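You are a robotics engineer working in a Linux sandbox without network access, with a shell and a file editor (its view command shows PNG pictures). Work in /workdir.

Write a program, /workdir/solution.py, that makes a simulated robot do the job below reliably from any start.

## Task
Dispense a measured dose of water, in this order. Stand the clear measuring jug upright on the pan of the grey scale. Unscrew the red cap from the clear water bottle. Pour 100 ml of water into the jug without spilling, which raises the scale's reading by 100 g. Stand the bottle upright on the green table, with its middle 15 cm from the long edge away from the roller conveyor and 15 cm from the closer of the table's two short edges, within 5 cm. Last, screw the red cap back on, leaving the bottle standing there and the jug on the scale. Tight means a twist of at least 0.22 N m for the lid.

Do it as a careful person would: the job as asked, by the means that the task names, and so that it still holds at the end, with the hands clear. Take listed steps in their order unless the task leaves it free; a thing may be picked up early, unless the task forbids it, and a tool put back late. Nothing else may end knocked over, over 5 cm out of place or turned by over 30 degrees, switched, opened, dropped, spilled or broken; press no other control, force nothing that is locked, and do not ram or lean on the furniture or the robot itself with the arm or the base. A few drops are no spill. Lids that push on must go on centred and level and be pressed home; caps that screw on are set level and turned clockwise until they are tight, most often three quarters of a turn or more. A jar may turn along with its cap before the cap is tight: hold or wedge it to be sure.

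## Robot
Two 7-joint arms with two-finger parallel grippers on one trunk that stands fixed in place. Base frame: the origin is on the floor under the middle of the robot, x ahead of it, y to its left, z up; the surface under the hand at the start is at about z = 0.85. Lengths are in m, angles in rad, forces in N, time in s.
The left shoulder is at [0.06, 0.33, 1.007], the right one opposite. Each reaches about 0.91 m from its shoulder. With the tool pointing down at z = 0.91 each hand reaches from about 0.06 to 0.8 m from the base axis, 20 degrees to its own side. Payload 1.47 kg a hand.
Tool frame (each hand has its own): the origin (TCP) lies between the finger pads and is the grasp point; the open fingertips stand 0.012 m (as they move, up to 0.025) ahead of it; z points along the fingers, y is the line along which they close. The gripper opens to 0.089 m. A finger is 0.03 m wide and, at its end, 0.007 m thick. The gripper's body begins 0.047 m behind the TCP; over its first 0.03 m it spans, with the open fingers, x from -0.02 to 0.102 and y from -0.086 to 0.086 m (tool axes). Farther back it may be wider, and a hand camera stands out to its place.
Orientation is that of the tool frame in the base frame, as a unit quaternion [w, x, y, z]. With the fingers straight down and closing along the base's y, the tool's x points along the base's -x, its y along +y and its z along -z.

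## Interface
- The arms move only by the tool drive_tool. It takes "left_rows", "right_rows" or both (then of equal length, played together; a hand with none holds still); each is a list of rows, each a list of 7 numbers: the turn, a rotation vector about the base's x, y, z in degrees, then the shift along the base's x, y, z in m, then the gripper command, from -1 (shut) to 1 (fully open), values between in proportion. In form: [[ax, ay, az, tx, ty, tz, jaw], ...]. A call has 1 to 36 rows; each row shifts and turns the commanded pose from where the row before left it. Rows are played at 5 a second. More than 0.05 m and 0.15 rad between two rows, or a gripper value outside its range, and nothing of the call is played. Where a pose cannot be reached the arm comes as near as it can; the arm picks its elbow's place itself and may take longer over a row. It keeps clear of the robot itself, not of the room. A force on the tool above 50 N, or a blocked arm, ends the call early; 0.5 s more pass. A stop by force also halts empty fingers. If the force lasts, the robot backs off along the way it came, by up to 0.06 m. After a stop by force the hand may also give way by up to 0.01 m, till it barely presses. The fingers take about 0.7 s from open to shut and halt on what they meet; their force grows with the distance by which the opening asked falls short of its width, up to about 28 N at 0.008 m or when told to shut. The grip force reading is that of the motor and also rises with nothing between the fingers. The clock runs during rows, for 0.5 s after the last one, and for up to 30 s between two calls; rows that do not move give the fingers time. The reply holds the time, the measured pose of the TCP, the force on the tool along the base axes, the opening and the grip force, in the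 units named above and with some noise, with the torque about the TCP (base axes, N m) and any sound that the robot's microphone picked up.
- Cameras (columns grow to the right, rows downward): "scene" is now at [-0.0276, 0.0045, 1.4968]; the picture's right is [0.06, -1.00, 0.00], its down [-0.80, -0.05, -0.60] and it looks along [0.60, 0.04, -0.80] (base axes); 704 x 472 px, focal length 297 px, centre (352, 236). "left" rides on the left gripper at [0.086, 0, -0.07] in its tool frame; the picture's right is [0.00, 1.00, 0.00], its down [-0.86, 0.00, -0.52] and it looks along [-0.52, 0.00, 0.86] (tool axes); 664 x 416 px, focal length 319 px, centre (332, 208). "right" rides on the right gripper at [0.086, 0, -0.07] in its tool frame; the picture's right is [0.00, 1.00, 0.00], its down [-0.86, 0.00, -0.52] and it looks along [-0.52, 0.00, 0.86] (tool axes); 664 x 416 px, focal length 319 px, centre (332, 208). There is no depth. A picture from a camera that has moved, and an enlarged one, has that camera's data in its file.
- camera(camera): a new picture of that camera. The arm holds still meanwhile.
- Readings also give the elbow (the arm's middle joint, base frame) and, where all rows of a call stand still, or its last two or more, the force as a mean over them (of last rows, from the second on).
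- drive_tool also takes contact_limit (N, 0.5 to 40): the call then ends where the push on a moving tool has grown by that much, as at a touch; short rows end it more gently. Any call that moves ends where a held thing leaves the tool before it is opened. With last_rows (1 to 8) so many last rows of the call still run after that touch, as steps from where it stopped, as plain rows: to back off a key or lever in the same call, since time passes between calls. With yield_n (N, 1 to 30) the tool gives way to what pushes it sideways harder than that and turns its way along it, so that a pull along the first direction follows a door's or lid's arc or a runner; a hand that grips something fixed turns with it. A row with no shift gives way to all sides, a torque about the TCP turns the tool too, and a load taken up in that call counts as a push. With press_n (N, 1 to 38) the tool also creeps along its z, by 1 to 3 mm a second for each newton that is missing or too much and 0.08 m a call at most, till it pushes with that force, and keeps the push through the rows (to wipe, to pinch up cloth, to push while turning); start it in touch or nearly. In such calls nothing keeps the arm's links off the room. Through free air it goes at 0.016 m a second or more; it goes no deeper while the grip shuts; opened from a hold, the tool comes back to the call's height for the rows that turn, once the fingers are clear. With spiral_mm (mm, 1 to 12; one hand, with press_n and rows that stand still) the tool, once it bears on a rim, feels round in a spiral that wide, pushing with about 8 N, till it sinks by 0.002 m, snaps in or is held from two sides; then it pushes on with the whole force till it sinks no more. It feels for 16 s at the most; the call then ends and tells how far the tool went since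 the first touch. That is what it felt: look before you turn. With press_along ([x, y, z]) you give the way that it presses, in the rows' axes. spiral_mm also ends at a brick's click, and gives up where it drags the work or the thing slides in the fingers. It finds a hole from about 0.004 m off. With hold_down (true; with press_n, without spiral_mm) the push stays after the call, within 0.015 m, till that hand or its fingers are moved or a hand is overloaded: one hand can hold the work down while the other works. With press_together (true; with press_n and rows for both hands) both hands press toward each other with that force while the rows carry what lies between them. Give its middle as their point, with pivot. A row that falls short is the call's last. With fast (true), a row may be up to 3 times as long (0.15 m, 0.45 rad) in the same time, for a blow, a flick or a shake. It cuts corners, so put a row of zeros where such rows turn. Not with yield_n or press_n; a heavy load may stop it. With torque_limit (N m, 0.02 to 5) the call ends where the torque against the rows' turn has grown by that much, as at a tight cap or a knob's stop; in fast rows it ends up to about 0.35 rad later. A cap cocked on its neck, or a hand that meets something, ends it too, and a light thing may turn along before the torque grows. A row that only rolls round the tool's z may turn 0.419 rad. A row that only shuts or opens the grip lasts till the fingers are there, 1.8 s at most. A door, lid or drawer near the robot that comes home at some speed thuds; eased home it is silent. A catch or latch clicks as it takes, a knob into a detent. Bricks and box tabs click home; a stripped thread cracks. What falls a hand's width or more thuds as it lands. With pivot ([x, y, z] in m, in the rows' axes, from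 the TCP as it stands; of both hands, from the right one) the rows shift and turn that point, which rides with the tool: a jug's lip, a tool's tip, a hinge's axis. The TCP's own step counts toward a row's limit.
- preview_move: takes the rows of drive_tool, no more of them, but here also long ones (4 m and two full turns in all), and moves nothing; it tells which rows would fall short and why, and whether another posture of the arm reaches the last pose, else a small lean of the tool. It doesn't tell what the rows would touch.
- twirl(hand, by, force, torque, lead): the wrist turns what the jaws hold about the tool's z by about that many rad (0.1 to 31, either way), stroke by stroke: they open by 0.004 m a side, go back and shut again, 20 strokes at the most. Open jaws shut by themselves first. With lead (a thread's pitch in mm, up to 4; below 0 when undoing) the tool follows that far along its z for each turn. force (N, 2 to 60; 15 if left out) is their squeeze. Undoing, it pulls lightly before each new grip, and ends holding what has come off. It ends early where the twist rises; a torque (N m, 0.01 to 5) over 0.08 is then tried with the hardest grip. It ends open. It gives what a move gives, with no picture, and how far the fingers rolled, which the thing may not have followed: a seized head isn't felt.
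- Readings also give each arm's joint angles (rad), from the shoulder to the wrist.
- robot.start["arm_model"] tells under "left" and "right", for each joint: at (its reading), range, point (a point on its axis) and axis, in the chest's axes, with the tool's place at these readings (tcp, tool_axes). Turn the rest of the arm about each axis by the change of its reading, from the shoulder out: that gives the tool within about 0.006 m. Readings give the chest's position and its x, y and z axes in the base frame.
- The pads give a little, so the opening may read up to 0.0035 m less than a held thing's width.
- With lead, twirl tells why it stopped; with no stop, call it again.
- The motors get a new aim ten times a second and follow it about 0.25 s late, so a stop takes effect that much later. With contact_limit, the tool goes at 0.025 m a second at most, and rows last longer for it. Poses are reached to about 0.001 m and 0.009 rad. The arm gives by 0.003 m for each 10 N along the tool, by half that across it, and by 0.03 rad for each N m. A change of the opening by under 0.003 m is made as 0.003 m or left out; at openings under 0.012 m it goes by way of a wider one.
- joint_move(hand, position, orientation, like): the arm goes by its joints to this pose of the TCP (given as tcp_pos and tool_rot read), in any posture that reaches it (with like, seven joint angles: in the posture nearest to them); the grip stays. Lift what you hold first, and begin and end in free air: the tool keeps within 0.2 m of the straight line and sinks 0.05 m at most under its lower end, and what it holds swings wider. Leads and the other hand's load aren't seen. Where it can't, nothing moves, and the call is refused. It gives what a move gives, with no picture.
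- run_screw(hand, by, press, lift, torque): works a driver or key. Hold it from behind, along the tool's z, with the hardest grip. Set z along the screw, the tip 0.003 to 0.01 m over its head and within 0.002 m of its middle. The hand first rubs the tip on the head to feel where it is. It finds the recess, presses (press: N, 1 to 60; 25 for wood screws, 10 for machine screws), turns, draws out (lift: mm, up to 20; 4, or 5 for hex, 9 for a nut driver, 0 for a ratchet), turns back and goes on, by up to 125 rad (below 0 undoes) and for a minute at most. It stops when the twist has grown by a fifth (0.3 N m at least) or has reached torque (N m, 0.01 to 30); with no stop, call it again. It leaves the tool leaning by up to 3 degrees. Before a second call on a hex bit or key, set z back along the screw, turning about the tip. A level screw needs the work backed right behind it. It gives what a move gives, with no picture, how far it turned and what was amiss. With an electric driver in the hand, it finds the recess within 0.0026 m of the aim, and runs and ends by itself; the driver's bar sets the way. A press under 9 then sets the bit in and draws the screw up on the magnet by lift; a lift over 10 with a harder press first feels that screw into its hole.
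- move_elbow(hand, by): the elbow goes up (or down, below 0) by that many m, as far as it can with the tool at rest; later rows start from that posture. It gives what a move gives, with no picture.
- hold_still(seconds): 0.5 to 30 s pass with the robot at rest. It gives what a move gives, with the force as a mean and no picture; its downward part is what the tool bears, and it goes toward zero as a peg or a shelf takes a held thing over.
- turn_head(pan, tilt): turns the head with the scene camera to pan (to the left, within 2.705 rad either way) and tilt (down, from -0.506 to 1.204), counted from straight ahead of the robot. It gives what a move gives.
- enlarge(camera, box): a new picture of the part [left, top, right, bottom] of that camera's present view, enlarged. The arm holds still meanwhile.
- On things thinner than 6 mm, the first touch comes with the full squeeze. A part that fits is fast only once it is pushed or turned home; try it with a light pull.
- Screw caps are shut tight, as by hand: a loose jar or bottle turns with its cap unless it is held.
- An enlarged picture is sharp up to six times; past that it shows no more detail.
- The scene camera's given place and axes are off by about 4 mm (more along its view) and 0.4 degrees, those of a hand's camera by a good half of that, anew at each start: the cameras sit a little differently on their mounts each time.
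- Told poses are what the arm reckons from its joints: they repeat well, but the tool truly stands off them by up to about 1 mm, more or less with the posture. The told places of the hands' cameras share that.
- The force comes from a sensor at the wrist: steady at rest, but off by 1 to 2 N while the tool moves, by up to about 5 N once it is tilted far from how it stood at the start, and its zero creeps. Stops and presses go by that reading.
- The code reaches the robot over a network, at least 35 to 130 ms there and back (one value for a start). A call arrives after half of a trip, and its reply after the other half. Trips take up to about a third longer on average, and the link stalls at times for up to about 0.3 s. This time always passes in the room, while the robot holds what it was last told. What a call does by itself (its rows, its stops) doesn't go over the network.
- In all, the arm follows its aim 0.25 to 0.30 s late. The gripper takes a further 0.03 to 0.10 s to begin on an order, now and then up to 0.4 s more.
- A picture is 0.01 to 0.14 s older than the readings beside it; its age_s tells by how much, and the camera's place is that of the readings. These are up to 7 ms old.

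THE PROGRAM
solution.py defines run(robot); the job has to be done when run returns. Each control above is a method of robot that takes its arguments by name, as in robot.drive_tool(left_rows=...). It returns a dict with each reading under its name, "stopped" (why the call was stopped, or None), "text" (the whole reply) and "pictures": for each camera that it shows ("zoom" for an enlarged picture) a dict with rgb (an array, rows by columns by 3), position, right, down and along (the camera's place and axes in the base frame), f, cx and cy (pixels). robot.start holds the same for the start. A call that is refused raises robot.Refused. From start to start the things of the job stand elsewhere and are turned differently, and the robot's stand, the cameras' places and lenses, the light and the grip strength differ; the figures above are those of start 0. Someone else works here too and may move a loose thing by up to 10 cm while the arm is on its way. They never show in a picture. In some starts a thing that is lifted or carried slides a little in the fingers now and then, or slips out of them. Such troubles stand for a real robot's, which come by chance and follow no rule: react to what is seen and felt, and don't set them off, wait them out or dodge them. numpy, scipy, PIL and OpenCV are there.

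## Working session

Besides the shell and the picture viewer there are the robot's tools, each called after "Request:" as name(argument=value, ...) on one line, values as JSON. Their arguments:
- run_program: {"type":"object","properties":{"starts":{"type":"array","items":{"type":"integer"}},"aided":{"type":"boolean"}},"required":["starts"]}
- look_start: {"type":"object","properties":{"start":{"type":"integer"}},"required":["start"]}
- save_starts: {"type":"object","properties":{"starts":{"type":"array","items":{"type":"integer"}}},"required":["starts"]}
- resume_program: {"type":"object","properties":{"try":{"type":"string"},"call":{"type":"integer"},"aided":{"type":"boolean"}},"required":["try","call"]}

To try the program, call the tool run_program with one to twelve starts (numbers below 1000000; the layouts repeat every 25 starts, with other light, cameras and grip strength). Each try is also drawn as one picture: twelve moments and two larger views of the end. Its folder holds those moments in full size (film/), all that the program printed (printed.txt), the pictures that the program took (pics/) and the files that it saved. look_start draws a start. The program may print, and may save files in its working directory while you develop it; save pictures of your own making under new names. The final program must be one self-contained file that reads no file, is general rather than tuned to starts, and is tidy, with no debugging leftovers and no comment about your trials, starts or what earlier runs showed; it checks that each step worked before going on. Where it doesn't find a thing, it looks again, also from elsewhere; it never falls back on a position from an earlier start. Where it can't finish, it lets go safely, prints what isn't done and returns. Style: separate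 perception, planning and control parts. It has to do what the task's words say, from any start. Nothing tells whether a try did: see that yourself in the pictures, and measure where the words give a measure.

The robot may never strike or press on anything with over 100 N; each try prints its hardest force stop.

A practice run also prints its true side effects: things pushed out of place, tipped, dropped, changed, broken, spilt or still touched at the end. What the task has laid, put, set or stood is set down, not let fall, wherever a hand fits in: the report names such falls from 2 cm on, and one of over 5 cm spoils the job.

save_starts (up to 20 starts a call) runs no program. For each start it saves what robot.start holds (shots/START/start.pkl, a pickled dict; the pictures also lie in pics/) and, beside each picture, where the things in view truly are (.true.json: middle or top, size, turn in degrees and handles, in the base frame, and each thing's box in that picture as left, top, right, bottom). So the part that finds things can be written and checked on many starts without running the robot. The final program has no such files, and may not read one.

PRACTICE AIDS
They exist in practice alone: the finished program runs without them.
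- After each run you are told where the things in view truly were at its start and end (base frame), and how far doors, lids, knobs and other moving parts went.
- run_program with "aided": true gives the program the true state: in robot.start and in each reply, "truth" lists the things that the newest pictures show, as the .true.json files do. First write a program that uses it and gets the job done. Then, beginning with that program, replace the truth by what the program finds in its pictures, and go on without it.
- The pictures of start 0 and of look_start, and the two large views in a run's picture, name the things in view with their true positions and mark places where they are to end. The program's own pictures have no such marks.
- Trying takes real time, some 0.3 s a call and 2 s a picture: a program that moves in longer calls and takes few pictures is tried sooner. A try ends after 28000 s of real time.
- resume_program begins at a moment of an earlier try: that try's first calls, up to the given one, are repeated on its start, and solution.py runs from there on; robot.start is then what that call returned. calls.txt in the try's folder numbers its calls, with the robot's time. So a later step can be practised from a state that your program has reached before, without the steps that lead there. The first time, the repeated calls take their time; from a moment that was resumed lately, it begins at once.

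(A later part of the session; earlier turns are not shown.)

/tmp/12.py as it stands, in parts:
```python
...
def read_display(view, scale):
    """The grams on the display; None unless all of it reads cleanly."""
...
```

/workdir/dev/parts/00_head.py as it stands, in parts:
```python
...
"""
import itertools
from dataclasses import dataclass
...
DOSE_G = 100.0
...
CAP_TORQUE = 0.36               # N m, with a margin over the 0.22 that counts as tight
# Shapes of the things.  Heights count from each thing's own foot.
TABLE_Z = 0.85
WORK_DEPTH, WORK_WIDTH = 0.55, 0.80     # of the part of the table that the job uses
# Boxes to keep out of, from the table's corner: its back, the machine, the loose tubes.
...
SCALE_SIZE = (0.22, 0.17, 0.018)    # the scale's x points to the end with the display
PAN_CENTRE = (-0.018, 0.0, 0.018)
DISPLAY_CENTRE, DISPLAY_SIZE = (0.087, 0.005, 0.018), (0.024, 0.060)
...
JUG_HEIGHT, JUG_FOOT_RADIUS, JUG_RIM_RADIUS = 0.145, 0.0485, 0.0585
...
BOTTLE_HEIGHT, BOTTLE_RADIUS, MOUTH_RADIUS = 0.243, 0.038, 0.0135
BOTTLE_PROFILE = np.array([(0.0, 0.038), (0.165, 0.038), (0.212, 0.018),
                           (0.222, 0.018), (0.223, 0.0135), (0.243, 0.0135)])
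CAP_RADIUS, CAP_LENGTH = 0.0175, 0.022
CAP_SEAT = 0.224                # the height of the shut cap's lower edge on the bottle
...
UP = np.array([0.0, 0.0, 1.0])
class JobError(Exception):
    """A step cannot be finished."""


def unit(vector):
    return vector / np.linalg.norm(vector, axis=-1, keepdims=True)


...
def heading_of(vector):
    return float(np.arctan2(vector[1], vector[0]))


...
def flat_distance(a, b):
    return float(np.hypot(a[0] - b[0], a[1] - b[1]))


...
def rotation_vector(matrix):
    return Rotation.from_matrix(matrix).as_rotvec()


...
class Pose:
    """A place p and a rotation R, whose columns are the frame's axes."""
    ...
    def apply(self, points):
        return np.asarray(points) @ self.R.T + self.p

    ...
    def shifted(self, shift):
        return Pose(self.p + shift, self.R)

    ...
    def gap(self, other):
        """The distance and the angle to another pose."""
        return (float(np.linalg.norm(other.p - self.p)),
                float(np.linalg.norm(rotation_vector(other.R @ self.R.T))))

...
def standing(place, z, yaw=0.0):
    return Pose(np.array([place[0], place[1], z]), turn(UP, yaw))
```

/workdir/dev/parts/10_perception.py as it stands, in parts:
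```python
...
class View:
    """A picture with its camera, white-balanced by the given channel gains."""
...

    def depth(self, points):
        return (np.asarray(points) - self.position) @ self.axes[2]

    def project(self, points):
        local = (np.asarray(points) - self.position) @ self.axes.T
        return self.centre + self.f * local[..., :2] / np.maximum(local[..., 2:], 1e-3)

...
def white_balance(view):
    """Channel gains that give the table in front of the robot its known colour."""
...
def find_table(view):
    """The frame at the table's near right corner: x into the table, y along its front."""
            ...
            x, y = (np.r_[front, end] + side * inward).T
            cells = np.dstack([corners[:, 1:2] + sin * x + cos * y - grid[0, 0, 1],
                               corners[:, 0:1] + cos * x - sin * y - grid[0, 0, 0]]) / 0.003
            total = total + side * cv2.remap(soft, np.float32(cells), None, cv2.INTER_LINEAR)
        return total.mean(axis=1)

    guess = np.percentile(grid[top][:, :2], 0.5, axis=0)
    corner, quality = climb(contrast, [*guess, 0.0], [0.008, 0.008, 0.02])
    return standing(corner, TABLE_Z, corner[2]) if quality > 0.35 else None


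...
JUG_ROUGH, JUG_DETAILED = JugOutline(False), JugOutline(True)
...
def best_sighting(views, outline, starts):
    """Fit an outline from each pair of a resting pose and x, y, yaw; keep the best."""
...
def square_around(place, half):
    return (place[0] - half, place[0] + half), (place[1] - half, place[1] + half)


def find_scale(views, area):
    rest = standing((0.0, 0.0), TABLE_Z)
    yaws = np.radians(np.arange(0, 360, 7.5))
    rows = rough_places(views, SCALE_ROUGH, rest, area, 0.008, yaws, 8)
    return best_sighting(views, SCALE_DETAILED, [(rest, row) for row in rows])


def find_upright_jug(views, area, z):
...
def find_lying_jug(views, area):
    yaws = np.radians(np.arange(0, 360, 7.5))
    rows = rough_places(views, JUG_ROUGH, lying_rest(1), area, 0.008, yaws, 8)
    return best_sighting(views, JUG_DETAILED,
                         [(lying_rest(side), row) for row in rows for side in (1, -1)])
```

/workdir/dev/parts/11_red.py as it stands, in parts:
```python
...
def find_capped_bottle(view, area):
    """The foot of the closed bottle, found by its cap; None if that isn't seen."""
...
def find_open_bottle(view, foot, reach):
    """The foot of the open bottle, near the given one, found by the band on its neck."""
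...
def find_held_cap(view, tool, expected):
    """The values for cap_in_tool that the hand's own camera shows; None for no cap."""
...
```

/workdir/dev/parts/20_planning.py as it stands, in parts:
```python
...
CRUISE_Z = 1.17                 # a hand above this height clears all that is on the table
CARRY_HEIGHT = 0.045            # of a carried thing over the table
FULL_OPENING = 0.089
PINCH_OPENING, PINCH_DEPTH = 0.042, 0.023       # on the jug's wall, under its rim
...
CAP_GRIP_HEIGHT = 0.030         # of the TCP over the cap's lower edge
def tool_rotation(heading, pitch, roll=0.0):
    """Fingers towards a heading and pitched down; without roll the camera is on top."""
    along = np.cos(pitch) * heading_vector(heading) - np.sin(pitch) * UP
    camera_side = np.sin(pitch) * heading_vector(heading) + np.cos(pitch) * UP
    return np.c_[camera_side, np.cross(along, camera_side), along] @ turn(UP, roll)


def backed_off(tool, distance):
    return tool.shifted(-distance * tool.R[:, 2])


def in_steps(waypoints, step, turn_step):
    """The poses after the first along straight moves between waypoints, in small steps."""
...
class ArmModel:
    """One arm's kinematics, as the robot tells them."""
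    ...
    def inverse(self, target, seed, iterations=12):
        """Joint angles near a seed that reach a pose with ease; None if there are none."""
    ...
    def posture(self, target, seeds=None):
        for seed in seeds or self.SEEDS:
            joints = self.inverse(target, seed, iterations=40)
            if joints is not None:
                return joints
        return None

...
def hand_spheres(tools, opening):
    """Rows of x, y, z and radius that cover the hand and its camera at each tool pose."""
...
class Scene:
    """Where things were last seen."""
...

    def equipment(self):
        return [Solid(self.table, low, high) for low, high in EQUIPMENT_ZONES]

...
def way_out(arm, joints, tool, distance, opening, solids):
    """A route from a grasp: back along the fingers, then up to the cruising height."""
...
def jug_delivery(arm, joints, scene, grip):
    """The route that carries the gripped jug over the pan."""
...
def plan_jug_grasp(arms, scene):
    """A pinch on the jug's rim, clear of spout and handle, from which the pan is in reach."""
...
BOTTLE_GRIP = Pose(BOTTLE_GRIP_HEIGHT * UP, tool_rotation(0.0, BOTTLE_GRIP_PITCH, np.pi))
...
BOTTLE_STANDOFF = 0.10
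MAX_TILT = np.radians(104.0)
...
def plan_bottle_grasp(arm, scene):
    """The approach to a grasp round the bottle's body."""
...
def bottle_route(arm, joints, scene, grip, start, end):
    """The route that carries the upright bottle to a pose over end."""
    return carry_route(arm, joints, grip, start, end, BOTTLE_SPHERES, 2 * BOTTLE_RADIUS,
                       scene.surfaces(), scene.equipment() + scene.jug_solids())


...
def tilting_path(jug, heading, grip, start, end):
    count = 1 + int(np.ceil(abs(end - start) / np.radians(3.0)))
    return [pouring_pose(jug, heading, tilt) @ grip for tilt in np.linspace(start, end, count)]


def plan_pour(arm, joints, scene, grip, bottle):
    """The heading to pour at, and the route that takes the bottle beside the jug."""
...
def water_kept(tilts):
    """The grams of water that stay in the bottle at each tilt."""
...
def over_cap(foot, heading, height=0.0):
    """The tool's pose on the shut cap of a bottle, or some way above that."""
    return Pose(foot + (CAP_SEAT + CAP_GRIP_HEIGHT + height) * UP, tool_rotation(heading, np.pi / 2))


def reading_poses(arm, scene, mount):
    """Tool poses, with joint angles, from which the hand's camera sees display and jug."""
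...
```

```bash
cd /workdir; python - <<'E'
s=open('/workdir/dev/parts/10_perception.py').read()
s=s.replace('''    def depth(self, points):
''','''    def moved(self, motion):
        """The same camera after a rigid motion, to tell where things will appear."""
        view = copy.copy(self)
        view.position, view.axes = motion.apply(self.position), self.axes @ motion.R.T
        return view

    def depth(self, points):
''',1)
s=s.replace('''    return standing(corner, TABLE_Z, corner[2]) if quality > 0.35 else None
''','''    # The front face is green too, so the border seen there is that face's lower edge.
    corner[0] += TABLE_THICKNESS * (corner[0] - view.position[0]) / (view.position[2] - TABLE_Z)
    return standing(corner, TABLE_Z, corner[2]) if quality > 0.35 else None
''')
s+='''

def refind_jug(views, jug, reach):
    """The jug within reach of where it was, resting as it did."""
    area = square_around(jug.apply(JUG_HEIGHT / 2 * UP), reach)
    return find_upright_jug(views, area, jug.p[2]) if jug.tilt < 0.5 else find_lying_jug(views, area)


def refit_pinched_jug(views, jug, pinch):
    """The jug after the closing fingers may have swung it round the pinch."""
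    rest = jug.shifted(-pinch * [1.0, 1.0, 0.0])
    starts = [(rest, np.r_[pinch[:2], swing]) for swing in np.radians([-12, -6, 0, 6, 12])]
    return best_sighting(views, JUG_DETAILED, starts)
'''
open('/workdir/dev/parts/10_perception.py','w').write(s)
s=open('/workdir/dev/parts/00_head.py').read()
s=s.replace('import itertools','import copy\nimport itertools').replace('TABLE_Z = 0.85\n','TABLE_Z, TABLE_THICKNESS = 0.85, 0.025\n')
s=s.replace('''    """A step cannot be finished."""
''','''    """A step cannot be finished."""


class Setback(Exception):
    """Something went otherwise than planned; the step has to look and try again."""
''')
open('/workdir/dev/parts/00_head.py','w').write(s)
E
cat > dev/parts/30_rig.py <<'E'

# ======================================================================================
# Control
# ======================================================================================

HEAD_TILT = 0.85


class Camera:
    """One of the robot's cameras; carrier gives the pose of the tool that it rides on."""

    def __init__(self, rig, name, carrier=lambda: standing((0.0, 0.0), 0.0)):
        self.rig, self.name, self.carrier = rig, name, carrier
        picture = rig.readings["pictures"][name]
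        self.gains = white_balance(View(picture))
        self.remember(picture)

    def remember(self, picture):
        view = View(picture, self.gains)
        self.mounted = view.moved(self.carrier().inverse())
        return view

    def look(self):
        return self.remember(self.rig.call("camera", camera=self.name)["pictures"][self.name])

    def zoom(self, centre, reach):
        """An enlarged view of all that lies within reach of a point, as far as it is in view."""
        view = self.mounted.moved(self.carrier())
        pixels = reach * view.f / max(float(view.depth(centre)), reach)
        low = np.clip(view.project(centre) - pixels, 0, view.size)
        high = np.clip(view.project(centre) + pixels + 1, 0, view.size)
        if (high - low).min() < 16:
            return self.look()
        reply = self.rig.call("enlarge", camera=self.name, box=[int(v) for v in (*low, *high)])
        return View(reply["pictures"]["zoom"], self.gains)


class Hand:
    """An arm with its gripper and camera."""

    def __init__(self, rig, side):
        self.rig, self.side = rig, side
        chest = Pose(np.array(rig.readings["chest position"], float),
                     np.array(rig.readings["chest axes"], float).T)
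        self.arm = ArmModel(rig.readings["arm_model"][side], chest)
        self.camera = Camera(rig, side, lambda: self.pose)
        self.jaw = 1.0
        self.load = None

    def reading(self, name):
        return np.array(self.rig.readings[f"{self.side}_{name}"], float)

    @property
    def pose(self):
        rotation = Rotation.from_quat(np.roll(self.reading("tool_rot"), -1))
        return Pose(self.reading("tcp_pos"), rotation.as_matrix())

    @property
    def joints(self):
        return self.reading("joint angles")

    @property
    def width(self):
        return float(self.reading("grip_width"))

    def borne_force(self):
        """The downward force on the resting tool."""
        self.rig.wait(1.5)
        return -float(self.reading("ft_force")[2])

    def drive(self, rows, **options):
        rows = [[float(value) for value in (*row, self.jaw)] for row in rows]
        return self.rig.call("drive_tool", **{f"{self.side}_rows": rows}, **options)["stopped"]

    def move(self, waypoints, step=0.03, turn_step=0.12, touch=None, start=None):
        """Go straight through the waypoints.  With touch, in N, stop at a contact and say so."""
        poses = [start or self.pose]
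        poses += in_steps(poses + list(waypoints), step, turn_step)
        rows = [np.r_[np.degrees(rotation_vector(b.R @ a.R.T)), b.p - a.p]
                for a, b in zip(poses, poses[1:])]
        options = {"contact_limit": touch} if touch else {}
        for first in range(0, len(rows), 36):
            stopped = self.drive(rows[first:first + 36], **options)
            if stopped and touch and "as much as was asked" in stopped:
                return True
            if stopped:
                raise Setback(f"the {self.side} hand was {stopped}")
        distance, angle = self.pose.gap(poses[-1])
        if distance > 0.008 or angle > 0.08:
            raise Setback(f"the {self.side} hand fell short of its aim")
        return False

    def jump(self, pose, joints):
        """Go by the joints to a pose in free air."""
        quaternion = np.roll(Rotation.from_matrix(pose.R).as_quat(), 1)
        stopped = self.rig.call("joint_move", hand=self.side, position=pose.p.tolist(),
                                orientation=quaternion.tolist(), like=joints.tolist())["stopped"]
        if stopped:
            raise Setback(f"the {self.side} arm was {stopped}")

    def open(self, opening=FULL_OPENING):
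        self.jaw, self.load = 2.0 * opening / FULL_OPENING - 1.0, None
        self.drive(np.zeros((3, 6)))

    def grip(self, thing):
        """Shut the fingers, and make sure by their opening that they hold the thing."""
        self.jaw = -1.0
        self.drive(np.zeros((4, 6)))
        if not self.holds(thing):
            raise Setback(f"the {self.side} hand missed the {thing}")
        self.load = thing

    def holds(self, thing):
        low, high = {"jug": (0.002, 0.014), "bottle": (0.066, 0.08), "cap": (0.03, 0.039)}[thing]
        return self.jaw < 0 and low < self.width < high

    def twirl(self, **options):
        stopped = self.rig.call("twirl", hand=self.side, **options)["stopped"] or ""
        self.jaw = -1.0 if "still held" in stopped else 2.0 * self.width / FULL_OPENING - 1.0
        return stopped

    def park(self):
        """Go from the cruising height to the side, out of the head's view."""
        side = np.sign(self.arm.shoulder[1])
        pose = Pose(np.array([0.28, 0.46 * side, 1.27]), tool_rotation(side * np.pi / 2, np.pi / 2))
        if self.pose.gap(pose)[0] > 0.01:
            self.jump(pose, self.arm.posture(pose))


class Rig:
    """The robot, with its latest readings."""

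    def __init__(self, robot):
        self.robot, self.readings = robot, dict(robot.start)
        self.head = Camera(self, "scene")
        self.hands = {side: Hand(self, side) for side in ("left", "right")}
        self.head_pan = None

    def call(self, control, **arguments):
        try:
            reply = getattr(self.robot, control)(**arguments)
        except self.robot.Refused as refusal:
            raise Setback(f"{control} was refused: {refusal}") from refusal
        self.readings.update(reply)
        return reply

    @property
    def time(self):
        return float(self.readings["time_s"])

    def wait(self, seconds):
        self.call("hold_still", seconds=seconds)

    def turn_head(self, pan):
        if pan != self.head_pan:
            self.call("turn_head", pan=pan, tilt=HEAD_TILT)
            self.head_pan = pan
            self.head.look()
E
cat > dev/parts/31_lookout.py <<'E'


class Lookout:
    """Keeps the scene up to date, looking again and from elsewhere where need be."""

    SURE_JUG, SURE_SCALE = 0.5, 0.42       # the least match of an outline that is believed

    def __init__(self, rig):
        self.rig = rig
        self.scene = Scene(self.search("table", lambda camera: find_table(camera.look())))

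    def search(self, name, see):
        """What see makes of the head's view; failing that, of other views."""
        for pan in (0.0, 0.3, -0.3):
            self.rig.turn_head(pan)
            found = see(self.rig.head)
            if found is not None:
                return found
        for hand in self.rig.hands.values():
            if hand.load is None and hand.pose.p[2] > CRUISE_Z:
                side = np.sign(hand.arm.shoulder[1])
                pose = Pose(np.array([0.36, 0.1 * side, 1.35]), tool_rotation(-0.4 * side, 0.7))
                hand.jump(pose, hand.arm.posture(pose))
                found = see(hand.camera)
                hand.park()
                if found is not None:
                    return found
        raise JobError(f"the {name} is nowhere to be seen")

    def see_scale(self, camera):
        if self.scene.scale:
            near = self.scene.scale.p
            found = find_scale([camera.zoom(near, 0.14)], square_around(near, 0.02))
            if found.quality > self.SURE_SCALE:
                return found.pose
        near = find_scale([camera.look()], self.scene.work_area).pose.p
        found = find_scale([camera.zoom(near, 0.14)], square_around(near, 0.02))
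        return found.pose if found.quality > self.SURE_SCALE else None

    def see_jug_near(self, camera, jug, reach):
        view = camera.zoom(jug.apply(JUG_HEIGHT / 2 * UP), 0.11 + reach)
        found = refind_jug([view], jug, reach)
        z = self.scene.level_at(found.pose.p)
        if found.pose.tilt < 0.5 and abs(z - found.pose.p[2]) > 0.005:
            found = find_upright_jug([view], square_around(found.pose.p, 0.03), z)
        return found.pose if found.quality > self.SURE_JUG else None

    def see_jug(self, camera):
        found = self.scene.jug and self.see_jug_near(camera, self.scene.jug, 0.03)
        if found:
            return found
        (front, back), (right, left) = self.scene.work_area
        for y in (left - 0.24, right + 0.2):
            centre = np.array([(front + back) / 2, y, TABLE_Z + 0.05])
            views, area = [camera.zoom(centre, 0.25)], ((front, back), (y - 0.24, y + 0.24))
            guesses = [find_upright_jug(views, area, TABLE_Z), find_lying_jug(views, area)]
            best = max(guesses, key=lambda guess: guess.quality)
            found = self.see_jug_near(camera, best.pose, 0.03)
            if found:
                return found
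        return None

    def see_bottle(self, camera):
        foot = find_capped_bottle(camera.look(), self.scene.work_area)
        return None if foot is None else standing(foot, TABLE_Z)

    def update(self, *names):
        for name in names:
            setattr(self.scene, name, self.search(name, getattr(self, f"see_{name}")))

    def confirm_bottle(self, camera):
        """Raise a setback if the camera sees the closed bottle away from its place."""
        bottle = self.see_bottle(camera)
        if bottle and flat_distance(bottle.p, self.scene.bottle.p) > 0.015:
            self.scene.bottle = bottle
            raise Setback("the bottle has been moved")
E
cat > dev/parts/32_steps.py <<'E'


def retried(step, recover, attempts=5):
    """Run a step until it gets through without a setback."""
    for _ in range(attempts):
        try:
            return step()
        except Setback as setback:
            reason = setback
            print(f"Trying again: {setback}.")
            recover()
    raise JobError(reason)


class Job:
    """The steps of the job, in their order."""

    def __init__(self, robot):
        self.rig = Rig(robot)
        self.left, self.right = self.rig.hands["left"], self.rig.hands["right"]
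        self.lookout = self.scene = None
        self.bottle_grip = BOTTLE_GRIP
        self.empty_hand_force = 0.0
        self.cap_as_gripped = None

    def survey(self):
        self.left.park()
        self.right.park()
        self.lookout = Lookout(self.rig)
        self.scene = self.lookout.scene
        self.lookout.update("scale", "bottle", "jug")

    def withdraw(self, hand, distance=0.06):
        """Take an empty hand back from where it is, up and aside."""
        if hand_spheres([hand.pose], hand.width)[:, 2].min() < CRUISE_Z:
            route = way_out(hand.arm, hand.joints, hand.pose, distance, hand.width,
                            self.scene.equipment())
            if route is None:
                raise JobError(f"the {hand.side} hand has no way out")
            hand.move(route.waypoints[1:])
        hand.park()

    def lower(self, hand, level):
        """Bring what the hand holds straight down onto a surface that is so far below it."""
        if not hand.move([hand.pose.shifted(-(level + 0.015) * UP)], step=0.004, touch=3.0):
            raise Setback(f"the {hand.load} found nothing to stand on")

    # ---- The jug ---------------------------------------------------------------------

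    def jug_is_on_pan(self):
        jug = self.scene.jug
        return jug.tilt < 0.1 and flat_distance(jug.p, self.scene.pan) < 0.02

    def place_jug(self):
        for _ in range(3):
            retried(self.move_jug, self.clear_up)
            self.lookout.update("scale", "jug")
            if self.jug_is_on_pan():
                return
        raise JobError("the jug doesn't stay on the middle of the pan")

    def move_jug(self):
        scene = self.scene
        grasp = plan_jug_grasp({side: hand.arm for side, hand in self.rig.hands.items()}, scene)
        if grasp is None:
            raise JobError("no hand can reach the jug's rim")
        hand = self.rig.hands[grasp.side]
        above, before, _ = grasp.approach.waypoints
        hand.jump(above, grasp.approach.first_joints)
        hand.open(PINCH_OPENING)
        self.lookout.confirm_bottle(self.rig.head)
        for pose in (above, before):
            hand.move([pose])
            seen = refind_jug([hand.camera.look()], scene.jug, 0.03)
            if seen.quality < 0.3 or seen.pose.gap(scene.jug)[0] > 0.02:
                raise Setback("the jug has been moved")
        scene.jug = seen.pose
        pinch = scene.jug @ grasp.grip
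        hand.move([backed_off(pinch, 0.05)])
        if hand.move([pinch], step=0.005, touch=3.0):
            raise Setback("the fingers met the jug's rim")
        hand.grip("jug")
        views = [hand.camera.look(), self.rig.head.zoom(scene.jug.apply(JUG_HEIGHT / 2 * UP), 0.14)]
        scene.jug = refit_pinched_jug(views, scene.jug, hand.pose.p).pose
        grip = scene.jug.inverse() @ hand.pose
        route = jug_delivery(hand.arm, hand.joints, scene, grip)
        if route is None:
            raise Setback("the jug can't be carried as it is held")
        hand.move(route.waypoints[1:], step=0.012, turn_step=0.08)
        self.lower(hand, CARRY_HEIGHT - PAN_CENTRE[2])
        scene.jug = standing((hand.pose @ grip.inverse()).p, scene.pan[2], (hand.pose @ grip.inverse()).yaw)
        hand.open(PINCH_OPENING)
        self.withdraw(hand)

    def clear_up(self):
        """Free both hands and look at everything afresh."""
        for hand in (self.right, self.left):
            if hand.load and hand.holds(hand.load):
                self.lower(hand, 0.05)
            if hand.jaw < -0.5:
                hand.open(min(FULL_OPENING, hand.width + 0.035))
            self.withdraw(hand, 0.1 if hand.pose.R[2, 2] > -0.3 else 0.06)
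        self.lookout.update("scale", "bottle", "jug")

    # ---- Opening the bottle ----------------------------------------------------------

    def hover(self, foot, height):
        """Bring the right hand over the neck of the standing bottle."""
        above = over_cap(foot, -np.pi / 2, 0.1)
        self.right.jump(above, self.right.arm.posture(above))
        self.right.move([over_cap(foot, -np.pi / 2, height)])

    def sight_neck(self, find, foot, height):
        """The bottle's foot from two opposite views, whose camera errors cancel.

        Also gives the error of the last view.  find takes a view and a guess of the foot.
        """
        seen = []
        first = np.sign(self.right.pose.R[1, 0]) * np.pi / 2
        for heading in (first, -first):
            if seen:
                self.right.move([over_cap(foot, 0.0, height)], turn_step=0.35)
            self.right.move([over_cap(foot, heading, height)], turn_step=0.35)
            found = find(self.right.camera.zoom(foot + CAP_SEAT * UP, 0.045), foot)
            if found is None:
                raise Setback("the bottle's neck isn't under the hand")
            seen.append(found)
        return np.mean(seen, axis=0), (seen[1] - seen[0]) / 2

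    def open_bottle(self):
        retried(self.take_bottle, self.clear_up)
        self.unscrew()

    def take_bottle(self):
        scene, left, right = self.scene, self.left, self.right
        self.lookout.update("bottle")
        route = plan_bottle_grasp(left.arm, scene)
        if route is None:
            raise JobError("the left hand can't reach round the bottle")
        above, before, grasp = route.waypoints
        left.jump(above, route.first_joints)
        left.open()
        self.lookout.confirm_bottle(self.rig.head)
        left.move([before])
        self.lookout.confirm_bottle(self.rig.head)
        right.open(0.06)
        self.hover(scene.bottle.p, 0.05)

        def find(view, foot):
            return find_capped_bottle(view, square_around(foot, 0.02))

        foot, error = self.sight_neck(find, scene.bottle.p, 0.05)
        scene.bottle = standing(foot, TABLE_Z, (grasp @ BOTTLE_GRIP.inverse()).yaw)
        grasp = scene.bottle @ BOTTLE_GRIP
        for distance in (0.06, 0.03, 0.0):
            if left.move([backed_off(grasp, distance)], step=0.006, touch=4.0):
                raise Setback("the fingers met the bottle")
            seen = find(right.camera.look(), foot)
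            if seen is None or flat_distance(seen - error, foot) > 0.004:
                raise Setback("the bottle has been moved")
        self.empty_hand_force = left.borne_force()
        left.grip("bottle")
        foot, _ = self.sight_neck(find, foot, 0.05)
        scene.bottle = standing(foot, TABLE_Z, scene.bottle.yaw)
        self.bottle_grip = scene.bottle.inverse() @ left.pose

    def see_held_cap(self):
        expected = (0.0, CAP_GRIP_HEIGHT, 0.0)
        middle = self.right.pose.apply([0.0, 0.0, CAP_GRIP_HEIGHT - CAP_LENGTH / 2])
        return find_held_cap(self.right.camera.zoom(middle, 0.032), self.right.pose, expected)

    def unscrew(self):
        right, foot = self.right, self.scene.bottle.p
        right.move([over_cap(foot, 0.0, 0.03)], turn_step=0.35)
        if right.move([over_cap(foot, 0.0)], step=0.005, touch=4.0):
            raise JobError("the fingers met the cap")
        for _ in range(3):
            if "come off" in right.twirl(by=-12.0, force=40.0, lead=-3.0):
                break
        else:
            raise JobError("the cap doesn't come off")
        right.grip("cap")
        right.move([right.pose.shifted(0.05 * UP)], step=0.006)
        self.cap_as_gripped = self.see_held_cap()
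        right.move([right.pose.shifted(0.05 * UP)])

    # ---- Pouring ---------------------------------------------------------------------

    def read_scale(self):
        scale = self.scene.scale
        return read_display(self.right.camera.zoom(scale.apply(DISPLAY_CENTRE), 0.05), scale)

    def steady_grams(self):
        """The reading once it has come to rest; None if the display can't be read."""
        last = None
        for _ in range(6):
            self.rig.wait(1.0)
            grams = self.read_scale()
            if grams == last:
                return grams
            last = grams
        return last

    def watch_scale(self):
        """Bring the right hand's camera to where it reads the display; gives the reading."""
        for pose, joints in reading_poses(self.right.arm, self.scene, self.right.camera.mounted.position):
            self.right.jump(pose, joints)
            grams = self.steady_grams()
            if grams is not None:
                return grams
        raise JobError("the scale's display can't be read")

    def pour(self):
        scene, left = self.scene, self.left
        target = self.watch_scale() + DOSE_G
        scene.jug = self.lookout.see_jug_near(self.right.camera, scene.jug, 0.02) or scene.jug
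        plan = plan_pour(left.arm, left.joints, scene, self.bottle_grip, scene.bottle)
        if plan is None:
            raise JobError("the left hand can't tip the bottle over the jug")
        heading, route = plan
        left.move(route.waypoints[1:2], step=0.008)
        water = (left.borne_force() - self.empty_hand_force) / 0.00981 - BOTTLE_MASS_G
        left.move(route.waypoints[2:], step=0.015)
        tilt = 0.0

        def tip_to(new_tilt, turn_step=0.06):
            nonlocal tilt
            path = tilting_path(scene.jug, heading, self.bottle_grip, tilt, new_tilt)
            left.move(path[1:], step=0.015, turn_step=turn_step, start=path[0])
            tilt = new_tilt

        doser = Doser(water, target - DOSE_G, target)
        tip_to(doser.safe_tilt)
        grams = self.read_scale()
        while not doser.is_done(grams):
            while grams is not None and not doser.should_stop(self.rig.time, grams):
                new_tilt = doser.next_tilt(tilt)
                if new_tilt > MAX_TILT:
                    raise JobError("no more water comes")
                if new_tilt == tilt:
                    self.rig.wait(0.5)
                else:
                    tip_to(new_tilt)
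                grams = self.read_scale()
            last_tilt = tilt
            tip_to(tilt - np.radians(9.0), 0.1)
            grams = self.steady_grams()
            if grams is None:
                grams = self.watch_scale()
            if not doser.is_done(grams):
                tip_to(last_tilt - np.radians(2.0))
        print(f"Poured {grams - target + DOSE_G:.0f} g.")
        tip_to(0.0)

    # ---- Closing the bottle ----------------------------------------------------------

    def stand_bottle(self):
        scene, left = self.scene, self.left
        heading = heading_of(scene.goal - left.arm.shoulder) + np.radians(30.0)
        goal = standing(scene.goal, TABLE_Z, heading)
        route = bottle_route(left.arm, left.joints, scene, self.bottle_grip,
                             left.pose @ self.bottle_grip.inverse(), goal)
        if route is None:
            raise JobError("the left hand can't take the bottle to its place")
        left.move(route.waypoints[1:], step=0.015)
        self.lower(left, CARRY_HEIGHT)
        left.open()
        self.rig.wait(1.0)
        left.grip("bottle")
        scene.bottle = goal

    def close_bottle(self):
        right, foot = self.right, self.scene.bottle.p
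        self.hover(foot, 0.06)
        foot, _ = self.sight_neck(lambda view, foot: find_open_bottle(view, foot, 0.03), foot, 0.06)
        right.move([over_cap(foot, 0.0, 0.03)], turn_step=0.35)
        self.see_held_cap()
        right.move([over_cap(foot, 0.0)], step=0.002, touch=3.0)
        right.load = None
        stopped = right.twirl(by=12.0, force=30.0, lead=3.0, torque=CAP_TORQUE)
        right.open(0.06)
        right.move([right.pose.shifted(0.04 * UP)])
        find_capped_bottle(right.camera.zoom(foot + CAP_SEAT * UP, 0.035), square_around(foot, 0.02))

    def finish(self):
        self.withdraw(self.right)
        self.left.open()
        self.withdraw(self.left, BOTTLE_STANDOFF)
        self.lookout.update("bottle", "jug")


def run(robot):
    job = Job(robot)
    steps = [("find the things", job.survey),
             ("stand the jug on the scale", job.place_jug),
             ("unscrew the cap", job.open_bottle),
             ("pour the water", job.pour),
             ("stand the bottle in its place", job.stand_bottle),
             ("screw the cap on", job.close_bottle),
             ("clear the hands", job.finish)]
    for done, (_, step) in enumerate(steps):
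        try:
            step()
        except (JobError, Setback) as error:
            print(f"Stopped: {error}. Not done: {'; '.join(name for name, _ in steps[done:])}.")
            return
    print("All steps are done.")
E
cat > dev/parts/21_doser.py <<'E'


class Doser:
    """Chooses the bottle's tilt from the scale's readings, so that the flow tapers off."""

    TILTS = np.radians(np.arange(50.0, 106.0, 2.0))
    KEPT = water_kept(TILTS)

    def __init__(self, water, empty, target):
        self.empty, self.target = empty, target
        self.readings = []
        # The wrist weighs only roughly, so begin well short of where water should come.
        self.safe_tilt = float(np.interp(-(water + 110.0), -self.KEPT, self.TILTS))

    def is_done(self, grams):
        return grams is not None and grams >= self.target - 1.5

    def flow(self):
        now, grams = self.readings[-1]
        earlier = [reading for reading in self.readings if now - 4.0 < reading[0] < now - 1.5]
        return (grams - earlier[-1][1]) / (now - earlier[-1][0]) if earlier else 0.0

    def should_stop(self, time, grams):
        self.readings.append((time, grams))
        return grams + 0.4 * self.flow() >= self.target

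    def next_tilt(self, tilt):
        grams, flow = self.readings[-1][1], self.flow()
        wanted = float(np.clip((self.target - grams) / 6.0, 1.2, 7.0))
        if flow < wanted:
            release = 2.2 * wanted
        else:
            release = -flow if flow > 2.0 * wanted + 1.0 else 0.0
        grams_per_rad = -np.interp(tilt, self.TILTS, np.gradient(self.KEPT, self.TILTS))
        return tilt + float(np.clip(release / grams_per_rad, -0.025, 0.025))
E
python - <<'E'
s=open('/workdir/dev/parts/20_planning.py').read()
s=s.replace('''    def equipment(self):
''','''    def level_at(self, place):
        """The height of what a thing stands on there: the scale or the table."""
        on_scale = np.all(np.abs(self.scale.inverse().apply(place)[:2]) < np.divide(SCALE_SIZE[:2], 2))
        return self.pan[2] if on_scale else TABLE_Z

    def equipment(self):
''')
open('/workdir/dev/parts/20_planning.py','w').write(s)
s=open('/workdir/dev/parts/00_head.py').read()
s=s.replace('BOTTLE_PROFILE = np','BOTTLE_MASS_G = 40.0\nBOTTLE_PROFILE = np')
open('/workdir/dev/parts/00_head.py','w').write(s)
E
cat > dev/devlog.py <<'E'


# ---- dev logging (not in the final file)
import functools, traceback
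np.set_printoptions(precision=4, suppress=True, linewidth=200)
_LOG = open("log.txt", "w", buffering=1)
_N = [0]
_TR = {}
def _fmt(x):
    if isinstance(x, Sighting): return f"S({_fmt(x.pose)} q={x.quality:.2f})"
    if isinstance(x, Pose): return f"P({x.p} yaw {np.degrees(x.yaw):.0f} tilt {np.degrees(x.tilt):.0f})"
    if isinstance(x, tuple): return "(" + ", ".join(map(_fmt, x)) + ")"
    return str(x)[:200]
_call = Rig.call
def _logged(self, control, **a):
    _N[0] += 1
    try: r = _call(self, control, **a)
    except Setback as e:
        print(_N[0], control, "REFUSED", e, file=_LOG); raise
    side = a.get("hand") or ("left" if "left_rows" in a else "right" if "right_rows" in a else None)
    line = f"{_N[0]} t={r.get('time_s')} {control} " + " ".join(f"{k}={len(v) if k.endswith('rows') else v}" for k, v in a.items() if k not in ("position", "orientation", "like"))
    if side: line += f" | {r[side+'_tcp_pos']} q{[round(x,1) for x in r[side+'_joint angles']]} F{r[side+'_ft_force']} T{r[side+'_ft_torque']} w{r[side+'_grip_width']}"
    if control == "hold_still": line += f" L F{r['left_ft_force']} T{r['left_ft_torque']} R F{r['right_ft_force']}"
    ex = {k: v for k, v in r.items() if not k.startswith(("left_", "right_", "chest", "head", "truth", "pictures", "text", "time")) and v}
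    if ex: line += f" {ex}"
    print(line, file=_LOG)
    t = r.get("truth")
    if t and control in ("camera", "enlarge"):
        if isinstance(t, dict): t = t.get("things", t)
        for x in t:
            v = (x.get("centre") or x.get("top"), x.get("yaw"), x.get("tilt"))
            if x["name"] in ("measuring jug", "deionised water bottle", "lid", "kitchen scale pan") and _TR.get(x["name"]) != v:
                _TR[x["name"]] = v; print("      truth", x["name"], *v, file=_LOG)
    return r
Rig.call = _logged
def _wrap(f, name):
    @functools.wraps(f)
    def g(*a, **k):
        r = f(*a, **k); print("   ", name, "->", _fmt(r), file=_LOG); return r
    return g
for _n in "find_table find_scale find_upright_jug find_lying_jug refit_pinched_jug find_capped_bottle find_open_bottle find_held_cap read_display".split() + globals().get("_MORE", []):
    if _n in globals(): globals()[_n] = _wrap(globals()[_n], _n)
def _step(f, name):
    @functools.wraps(f)
    def g(*a, **k):
        print("==", name, file=_LOG)
        try: r = f(*a, **k)
        except Exception as e:
            print("== exception in", name, repr(e), file=_LOG); raise
        if r is not None: print("==", name, "->", _fmt(r), file=_LOG)
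        return r
    return g
for _n, _f in list(vars(Job).items()):
    if callable(_f) and not _n.startswith("_") and _n not in ("read_scale",): setattr(Job, _n, _step(_f, _n))
_dinit = Doser.__init__
def _d2(self, *a):
    _dinit(self, *a); print("    doser", a, np.degrees(self.safe_tilt), file=_LOG)
Doser.__init__ = _d2
_nt = Doser.next_tilt
def _nt2(self, tilt):
    r = _nt(self, tilt); print(f"    tilt {np.degrees(tilt):.2f} flow {self.flow():.1f}", file=_LOG); return r
Doser.next_tilt = _nt2
E
cat > dev/build.sh <<'E'
#!/bin/bash
# build.sh [dev]
cd /workdir; cat dev/parts/*.py > solution.py; [ "$1" = dev ] && cat dev/devlog.py >> solution.py
python -m py_compile solution.py && wc -l solution.py
E
chmod +x dev/build.sh; dev/build.sh dev
```

```text
1761 solution.py
```

Request:
run_program(starts=[2], aided=true)

```text
start 2: the program ran to its end; ended at 76 s after 57 calls; force stops 0; side effects: white spirit is still touched; picture: runs/012_start2/film.png
truly, at the start (base frame, m): measuring jug middle [0.405, 0.158, 0.922], turned 120.0 degrees; kitchen scale pan top [0.65, -0.048, 0.868], turned 180.0 degrees; deionised water bottle middle [0.457, -0.281, 0.971], turned 160.0 degrees; deburring table top [0.45, 0.08, 0.85], turned 180.0 degrees; lid middle [0.457, -0.281, 1.085], turned 160.0 degrees; kitchen scale tare button middle [0.595, 0.056, 0.869], slid to -0.0 (shut 0.0, open 0.002); kitchen scale middle [0.65, -0.03, 0.859], turned 180.0 degrees; silver tube sample middle [0.491, 0.348, 0.87], turned -83.0 degrees
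truly, at the end (base frame, m): measuring jug middle [0.632, -0.042, 0.94], turned 152.0 degrees; kitchen scale pan top [0.65, -0.048, 0.868], turned 180.0 degrees; deionised water bottle middle [0.457, -0.282, 0.972], turned 159.0 degrees; deburring table top [0.45, 0.08, 0.85], turned 180.0 degrees; lid middle [0.457, -0.283, 1.086], turned 159.0 degrees; kitchen scale middle [0.65, -0.03, 0.859], turned 180.0 degrees
truly, parts that move: kitchen scale tare button slides from 0 (shut) to 2 (open) mm: -0 at the start, -0 to -0 on the way, -0 at the end; abrasive disc turns from 0 (shut) to 360 (open) degrees: 0 at the start, 0 to 0 on the way, 0 at the end; deburrer switch turns from 0 (shut) to 60 (open) degrees: 0 at the start, 0 to 0 on the way, 0 at the end
Stopped: drive_tool was refused: row 1 steps farther than a row can; nothing moved. Not done: unscrew the cap; pour the water; stand the bottle in its place; screw the cap on; clear the hands.
```

```bash
cd /workdir; wc -l dev/parts/*.py dev/devlog.py; cut -c1-230 runs/012_start2/log.txt
```

```text
  130 dev/parts/00_head.py
  344 dev/parts/10_perception.py
  123 dev/parts/11_red.py
   73 dev/parts/12_display.py
  453 dev/parts/20_planning.py
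   35 dev/parts/21_doser.py
  158 dev/parts/30_rig.py
   76 dev/parts/31_lookout.py
  307 dev/parts/32_steps.py
   62 dev/devlog.py
 1761 total
== survey
1 t=5.0 joint_move hand=left | [0.2798, 0.4601, 1.2699] q[-0.0, -0.5, -0.3, 1.6, -0.1, 2.1, 1.3] F[-0.1, 0.0, 0.0] T[0.0, -0.01, -0.01] w0.0889
2 t=10.2 joint_move hand=right | [0.2798, -0.4601, 1.2703] q[-0.0, -0.5, -0.3, 1.6, -0.1, 2.1, 1.2] F[-0.1, 0.5, 0.1] T[-0.07, -0.02, -0.01] w0.0889
3 t=11.4 turn_head pan=0.0 tilt=0.85
4 t=None camera camera=scene
      truth measuring jug [0.405, 0.158, 0.922] 120.0 0
      truth kitchen scale pan [0.65, -0.048, 0.868] 180.0 None
      truth deionised water bottle [0.457, -0.281, 0.971] 160.0 0
      truth lid [0.457, -0.281, 1.085] 160.0 0
5 t=None camera camera=scene
    find_table -> P([ 0.2885 -0.401   0.85  ] yaw 0 tilt 0)
6 t=None camera camera=scene
    find_scale -> S(P([ 0.6468 -0.0298  0.85  ] yaw 90 tilt 0) q=0.78)
7 t=None enlarge camera=scene box=[315, 165, 408, 258]
    find_scale -> S(P([ 0.6441 -0.0296  0.85  ] yaw 90 tilt 0) q=0.86)
8 t=None camera camera=scene
    find_capped_bottle -> [ 0.4559 -0.2794  0.85  ]
9 t=None enlarge camera=scene box=[201, 129, 385, 313]
    find_upright_jug -> S(P([0.4079 0.1445 0.85  ] yaw 117 tilt 0) q=0.84)
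    find_lying_jug -> S(P([ 0.4429 -0.0513  0.8985] yaw 7 tilt 86) q=0.43)
10 t=None enlarge camera=scene box=[230, 201, 350, 321]
    find_upright_jug -> S(P([0.4084 0.1445 0.85  ] yaw 117 tilt 0) q=0.87)
== place_jug
== move_jug
11 t=19.6 joint_move hand=left | [0.4455, 0.1923, 1.1936] q[0.5, -0.3, -0.2, 1.7, 0.1, 1.6, -0.5] F[-0.3, -0.3, 0.4] T[0.06, -0.05, 0.0] w0.0889
12 t=21.2 drive_tool left_rows=3 | [0.4455, 0.1925, 1.1938] q[0.5, -0.3, -0.2, 1.7, 0.1, 1.6, -0.5] F[-0.2, -0.3, 0.2] T[0.05, -0.04, 0.0] w0.0416 {"left joints allow a turn about the tool's z of": [2.618, -3.665]}
13 t=None camera camera=scene
    find_capped_bottle -> [ 0.4558 -0.2793  0.85  ]
14 t=22.1 drive_tool left_rows=1 | [0.4455, 0.1924, 1.1937] q[0.5, -0.3, -0.2, 1.7, 0.1, 1.6, -0.5] F[-0.1, -0.1, 0.2] T[0.03, -0.01, 0.0] w0.0416 {"left joints allow a turn about the tool's z of": [2.618, -3.665]}
15 t=None camera camera=left
    find_upright_jug -> S(P([0.4139 0.1445 0.85  ] yaw 120 tilt 0) q=0.78)
16 t=24.1 drive_tool left_rows=6 | [0.4456, 0.1927, 1.031] q[0.4, -0.3, -0.2, 2.2, 0.1, 1.1, -0.6] F[-0.2, -0.4, 0.4] T[0.08, -0.03, 0.01] w0.0416 {"left joints allow a turn about the tool's z of": [2.618, -3.84]}
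17 t=None camera camera=left
    find_upright_jug -> S(P([0.4142 0.1462 0.85  ] yaw 120 tilt 0) q=0.74)
18 t=25.1 drive_tool left_rows=1 | [0.45, 0.1941, 1.0203] q[0.4, -0.3, -0.1, 2.2, 0.1, 1.1, -0.5] F[-0.3, -0.2, 0.3] T[0.03, -0.05, 0.01] w0.0416 {"left joints allow a turn about the tool's z of": [2.618, -3.84]}
19 t=27.7 drive_tool left_rows=10 contact_limit=3.0 | [0.4543, 0.1852, 0.9725] q[0.4, -0.3, -0.1, 2.3, 0.1, 0.9, -0.6] F[-0.3, -0.3, 0.4] T[0.05, -0.05, 0.0] w0.0416 {"left joints allow a turn about the tool's z of": [2.618, -3.66
20 t=29.5 drive_tool left_rows=4 | [0.4542, 0.1854, 0.9724] q[0.4, -0.3, -0.1, 2.3, 0.1, 0.9, -0.6] F[-0.7, -0.3, 0.2] T[0.08, -0.07, 0.01] w0.0056 {"left joints allow a turn about the tool's z of": [2.618, -3.665]}
21 t=None camera camera=left
      truth measuring jug [0.409, 0.157, 0.923] 123.0 1
22 t=None enlarge camera=scene box=[230, 199, 349, 318]
    refit_pinched_jug -> S(P([0.4162 0.1449 0.85  ] yaw 121 tilt 0) q=0.52)
23 t=36.4 drive_tool left_rows=28 | [0.6585, 0.0064, 1.0183] q[0.5, 0.6, -0.1, 1.1, 0.1, 1.3, 0.2] F[-0.3, -0.2, -1.3] T[0.11, -0.09, 0.01] w0.0056 {"left joints allow a turn about the tool's z of": [3.491, -3.142]}
== lower
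24 t=38.9 drive_tool left_rows=11 contact_limit=3.0 | [0.6584, 0.0056, 0.9905] q[0.5, 0.6, -0.1, 1.2, 0.1, 1.2, 0.2] F[-0.2, -0.1, 0.2] T[0.11, -0.07, 0.01] w0.0056 {'stopped': "stopped in row 9 (left hand): the force on the tool 
25 t=40.4 drive_tool left_rows=3 | [0.6584, 0.0056, 0.9905] q[0.5, 0.6, -0.1, 1.2, 0.1, 1.2, 0.2] F[-0.1, -0.2, 0.5] T[0.04, -0.02, 0.0] w0.042 {"left joints allow a turn about the tool's z of": [3.491, -3.142]}
== withdraw
26 t=43.0 drive_tool left_rows=9 | [0.5614, 0.0598, 1.1939] q[0.5, 0.3, -0.1, 1.1, 0.0, 1.6, 0.2] F[-0.8, 0.0, 0.7] T[0.03, -0.11, 0.01] w0.042 {"left joints allow a turn about the tool's z of": [3.316, -2.967]}
27 t=45.0 joint_move hand=left | [0.2787, 0.4606, 1.2701] q[-0.0, -0.5, -0.3, 1.6, -0.1, 2.1, 1.2] F[-0.1, -0.4, 0.0] T[0.05, 0.01, 0.0] w0.042
28 t=None enlarge camera=scene box=[315, 166, 408, 259]
      truth measuring jug [0.632, -0.042, 0.94] 152.0 0
    find_scale -> S(P([ 0.6436 -0.0295  0.85  ] yaw 90 tilt 0) q=0.80)
29 t=None enlarge camera=scene box=[318, 139, 418, 240]
    find_upright_jug -> S(P([ 0.6391 -0.0465  0.868 ] yaw 153 tilt 0) q=0.77)
== jug_is_on_pan
== jug_is_on_pan -> True
== open_bottle
== take_bottle
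30 t=None camera camera=scene
    find_capped_bottle -> [ 0.4557 -0.2793  0.85  ]
31 t=49.4 joint_move hand=left | [0.3661, -0.2343, 1.2745] q[1.1, 0.0, 0.2, 1.7, -1.6, 0.8, -1.4] F[-1.4, -0.3, 1.1] T[0.12, 0.1, 0.09] w0.042
32 t=51.0 drive_tool left_rows=3 | [0.3673, -0.2344, 1.2752] q[1.1, 0.0, 0.2, 1.7, -1.6, 0.8, -1.4] F[-1.1, -0.2, 1.2] T[0.11, 0.11, 0.06] w0.0889 {"left joints allow a turn about the tool's z of": [1.571, -4.363]}
33 t=None camera camera=scene
    find_capped_bottle -> None
34 t=53.7 drive_tool left_rows=10 | [0.367, -0.2339, 0.9754] q[1.2, 0.3, 0.1, 2.1, -2.1, 1.0, -0.6] F[-1.3, -0.2, 0.9] T[0.1, 0.09, 0.07] w0.0889 {"left joints allow a turn about the tool's z of": [2.443, -3.665]}
35 t=None camera camera=scene
    find_capped_bottle -> [ 0.456  -0.2794  0.85  ]
36 t=55.4 drive_tool right_rows=3 | [0.2798, -0.46, 1.2703] q[-0.0, -0.5, -0.3, 1.6, -0.1, 2.1, 1.2] F[-0.2, 0.2, 0.0] T[-0.04, -0.03, 0.0] w0.0598 {"right joints allow a turn about the tool's z of": [2.094, -5.411]}
== hover
37 t=56.7 joint_move hand=right | [0.4556, -0.2782, 1.2028] q[0.2, -0.2, -0.1, 1.5, -0.0, 1.8, 1.7] F[-0.1, 0.2, 0.2] T[-0.02, -0.02, -0.01] w0.0598
38 t=57.6 drive_tool right_rows=2 | [0.4558, -0.2807, 1.1553] q[0.2, -0.2, -0.1, 1.7, -0.0, 1.6, 1.7] F[-0.6, -0.1, 0.7] T[0.0, -0.08, -0.02] w0.0598 {"right joints allow a turn about the tool's z of": [1.396, -4.887]}
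== sight_neck
39 t=58.4 drive_tool right_rows=1 | [0.4559, -0.2792, 1.1536] q[0.2, -0.2, -0.1, 1.7, -0.0, 1.6, 1.7] F[-0.1, 0.0, 0.3] T[0.0, -0.03, 0.0] w0.0598 {"right joints allow a turn about the tool's z of": [1.396, -4.887]}
40 t=None enlarge camera=right box=[249, 117, 416, 284]
    find_capped_bottle -> [ 0.4573 -0.2793  0.85  ]
41 t=60.1 drive_tool right_rows=5 | [0.4559, -0.2789, 1.1546] q[0.4, -0.2, -0.2, 1.7, -0.0, 1.6, 0.2] F[-0.1, -0.1, 0.1] T[0.0, -0.04, 0.0] w0.0598 {"right joints allow a turn about the tool's z of": [2.967, -3.316]}
42 t=61.7 drive_tool right_rows=5 | [0.4559, -0.2797, 1.1542] q[0.6, -0.2, -0.4, 1.7, -0.1, 1.6, -1.4] F[-0.4, 0.0, 0.1] T[-0.02, -0.06, 0.0] w0.0598 {"right joints allow a turn about the tool's z of": [4.538, -1.745]}
43 t=None enlarge camera=right box=[249, 115, 417, 283]
    find_capped_bottle -> [ 0.456  -0.2846  0.85  ]
== sight_neck -> ([ 0.4567 -0.282   0.85  ], [-0.0007 -0.0027  0.    ])
44 t=64.1 drive_tool left_rows=8 contact_limit=4.0 | [0.4038, -0.2547, 0.9709] q[1.2, 0.4, 0.1, 2.0, -2.1, 1.0, -0.6] F[-1.2, -0.2, 0.9] T[0.1, 0.07, 0.07] w0.0889 {"left joints allow a turn about the tool's z of": [2.443, -3.84]}
45 t=None camera camera=right
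    find_capped_bottle -> [ 0.4558 -0.285   0.85  ]
46 t=66.0 drive_tool left_rows=5 contact_limit=4.0 | [0.431, -0.2685, 0.9686] q[1.2, 0.5, 0.0, 1.9, -2.2, 0.9, -0.6] F[-1.2, -0.1, 1.2] T[0.12, 0.11, 0.05] w0.0889 {"left joints allow a turn about the tool's z of": [2.443, -3.84]}
47 t=None camera camera=right
    find_capped_bottle -> [ 0.4558 -0.285   0.85  ]
48 t=67.8 drive_tool left_rows=5 contact_limit=4.0 | [0.4563, -0.2826, 0.9645] q[1.1, 0.6, 0.0, 1.8, -2.2, 0.9, -0.7] F[-1.3, -0.4, 0.8] T[0.1, 0.06, 0.08] w0.0889 {"left joints allow a turn about the tool's z of": [2.443, -3.84]}
49 t=None camera camera=right
    find_capped_bottle -> [ 0.4558 -0.285   0.85  ]
50 t=70.0 hold_still seconds=1.5 L F[-1.4, -0.1, 0.8] T[0.09, 0.05, 0.05] R F[-0.3, 0.1, 0.3]
51 t=71.7 drive_tool left_rows=4 | [0.4563, -0.2821, 0.9645] q[1.1, 0.6, 0.0, 1.8, -2.2, 0.9, -0.6] F[-1.3, 0.7, 0.8] T[0.04, 0.06, 0.04] w0.0749 {"left joints allow a turn about the tool's z of": [2.443, -3.84]}
== sight_neck
52 t=72.5 drive_tool right_rows=1 | [0.4561, -0.283, 1.1538] q[0.6, -0.3, -0.4, 1.7, -0.1, 1.6, -1.4] F[-0.2, -0.2, 0.5] T[0.0, -0.03, 0.0] w0.0598 {"right joints allow a turn about the tool's z of": [4.538, -1.745]}
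53 t=None enlarge camera=right box=[248, 112, 416, 280]
      truth deionised water bottle [0.457, -0.282, 0.972] 159.0 0
      truth lid [0.457, -0.283, 1.086] 159.0 0
    find_capped_bottle -> [ 0.4556 -0.286   0.85  ]
54 t=74.3 drive_tool right_rows=5 | [0.4573, -0.2813, 1.1545] q[0.4, -0.2, -0.2, 1.7, -0.0, 1.6, 0.2] F[-0.4, -0.2, 0.1] T[0.02, -0.06, 0.0] w0.0598 {"right joints allow a turn about the tool's z of": [2.967, -3.316]}
55 t=75.9 drive_tool right_rows=5 | [0.4564, -0.2815, 1.1539] q[0.2, -0.2, -0.1, 1.7, -0.0, 1.6, 1.7] F[-0.4, 0.4, -0.3] T[-0.06, -0.08, 0.0] w0.0598 {"right joints allow a turn about the tool's z of": [1.396, -4.887]}
56 t=None enlarge camera=right box=[248, 113, 416, 281]
      truth lid [0.457, -0.282, 1.086] 159.0 0
    find_capped_bottle -> [ 0.4575 -0.28    0.85  ]
== sight_neck -> ([ 0.4565 -0.283   0.85  ], [0.0009 0.003  0.    ])
== unscrew
57 drive_tool REFUSED drive_tool was refused: row 1 steps farther than a row can; nothing moved
== exception in unscrew Setback('drive_tool was refused: row 1 steps farther than a row can; nothing moved')
== exception in open_bottle Setback('drive_tool was refused: row 1 steps farther than a row can; nothing moved')
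```

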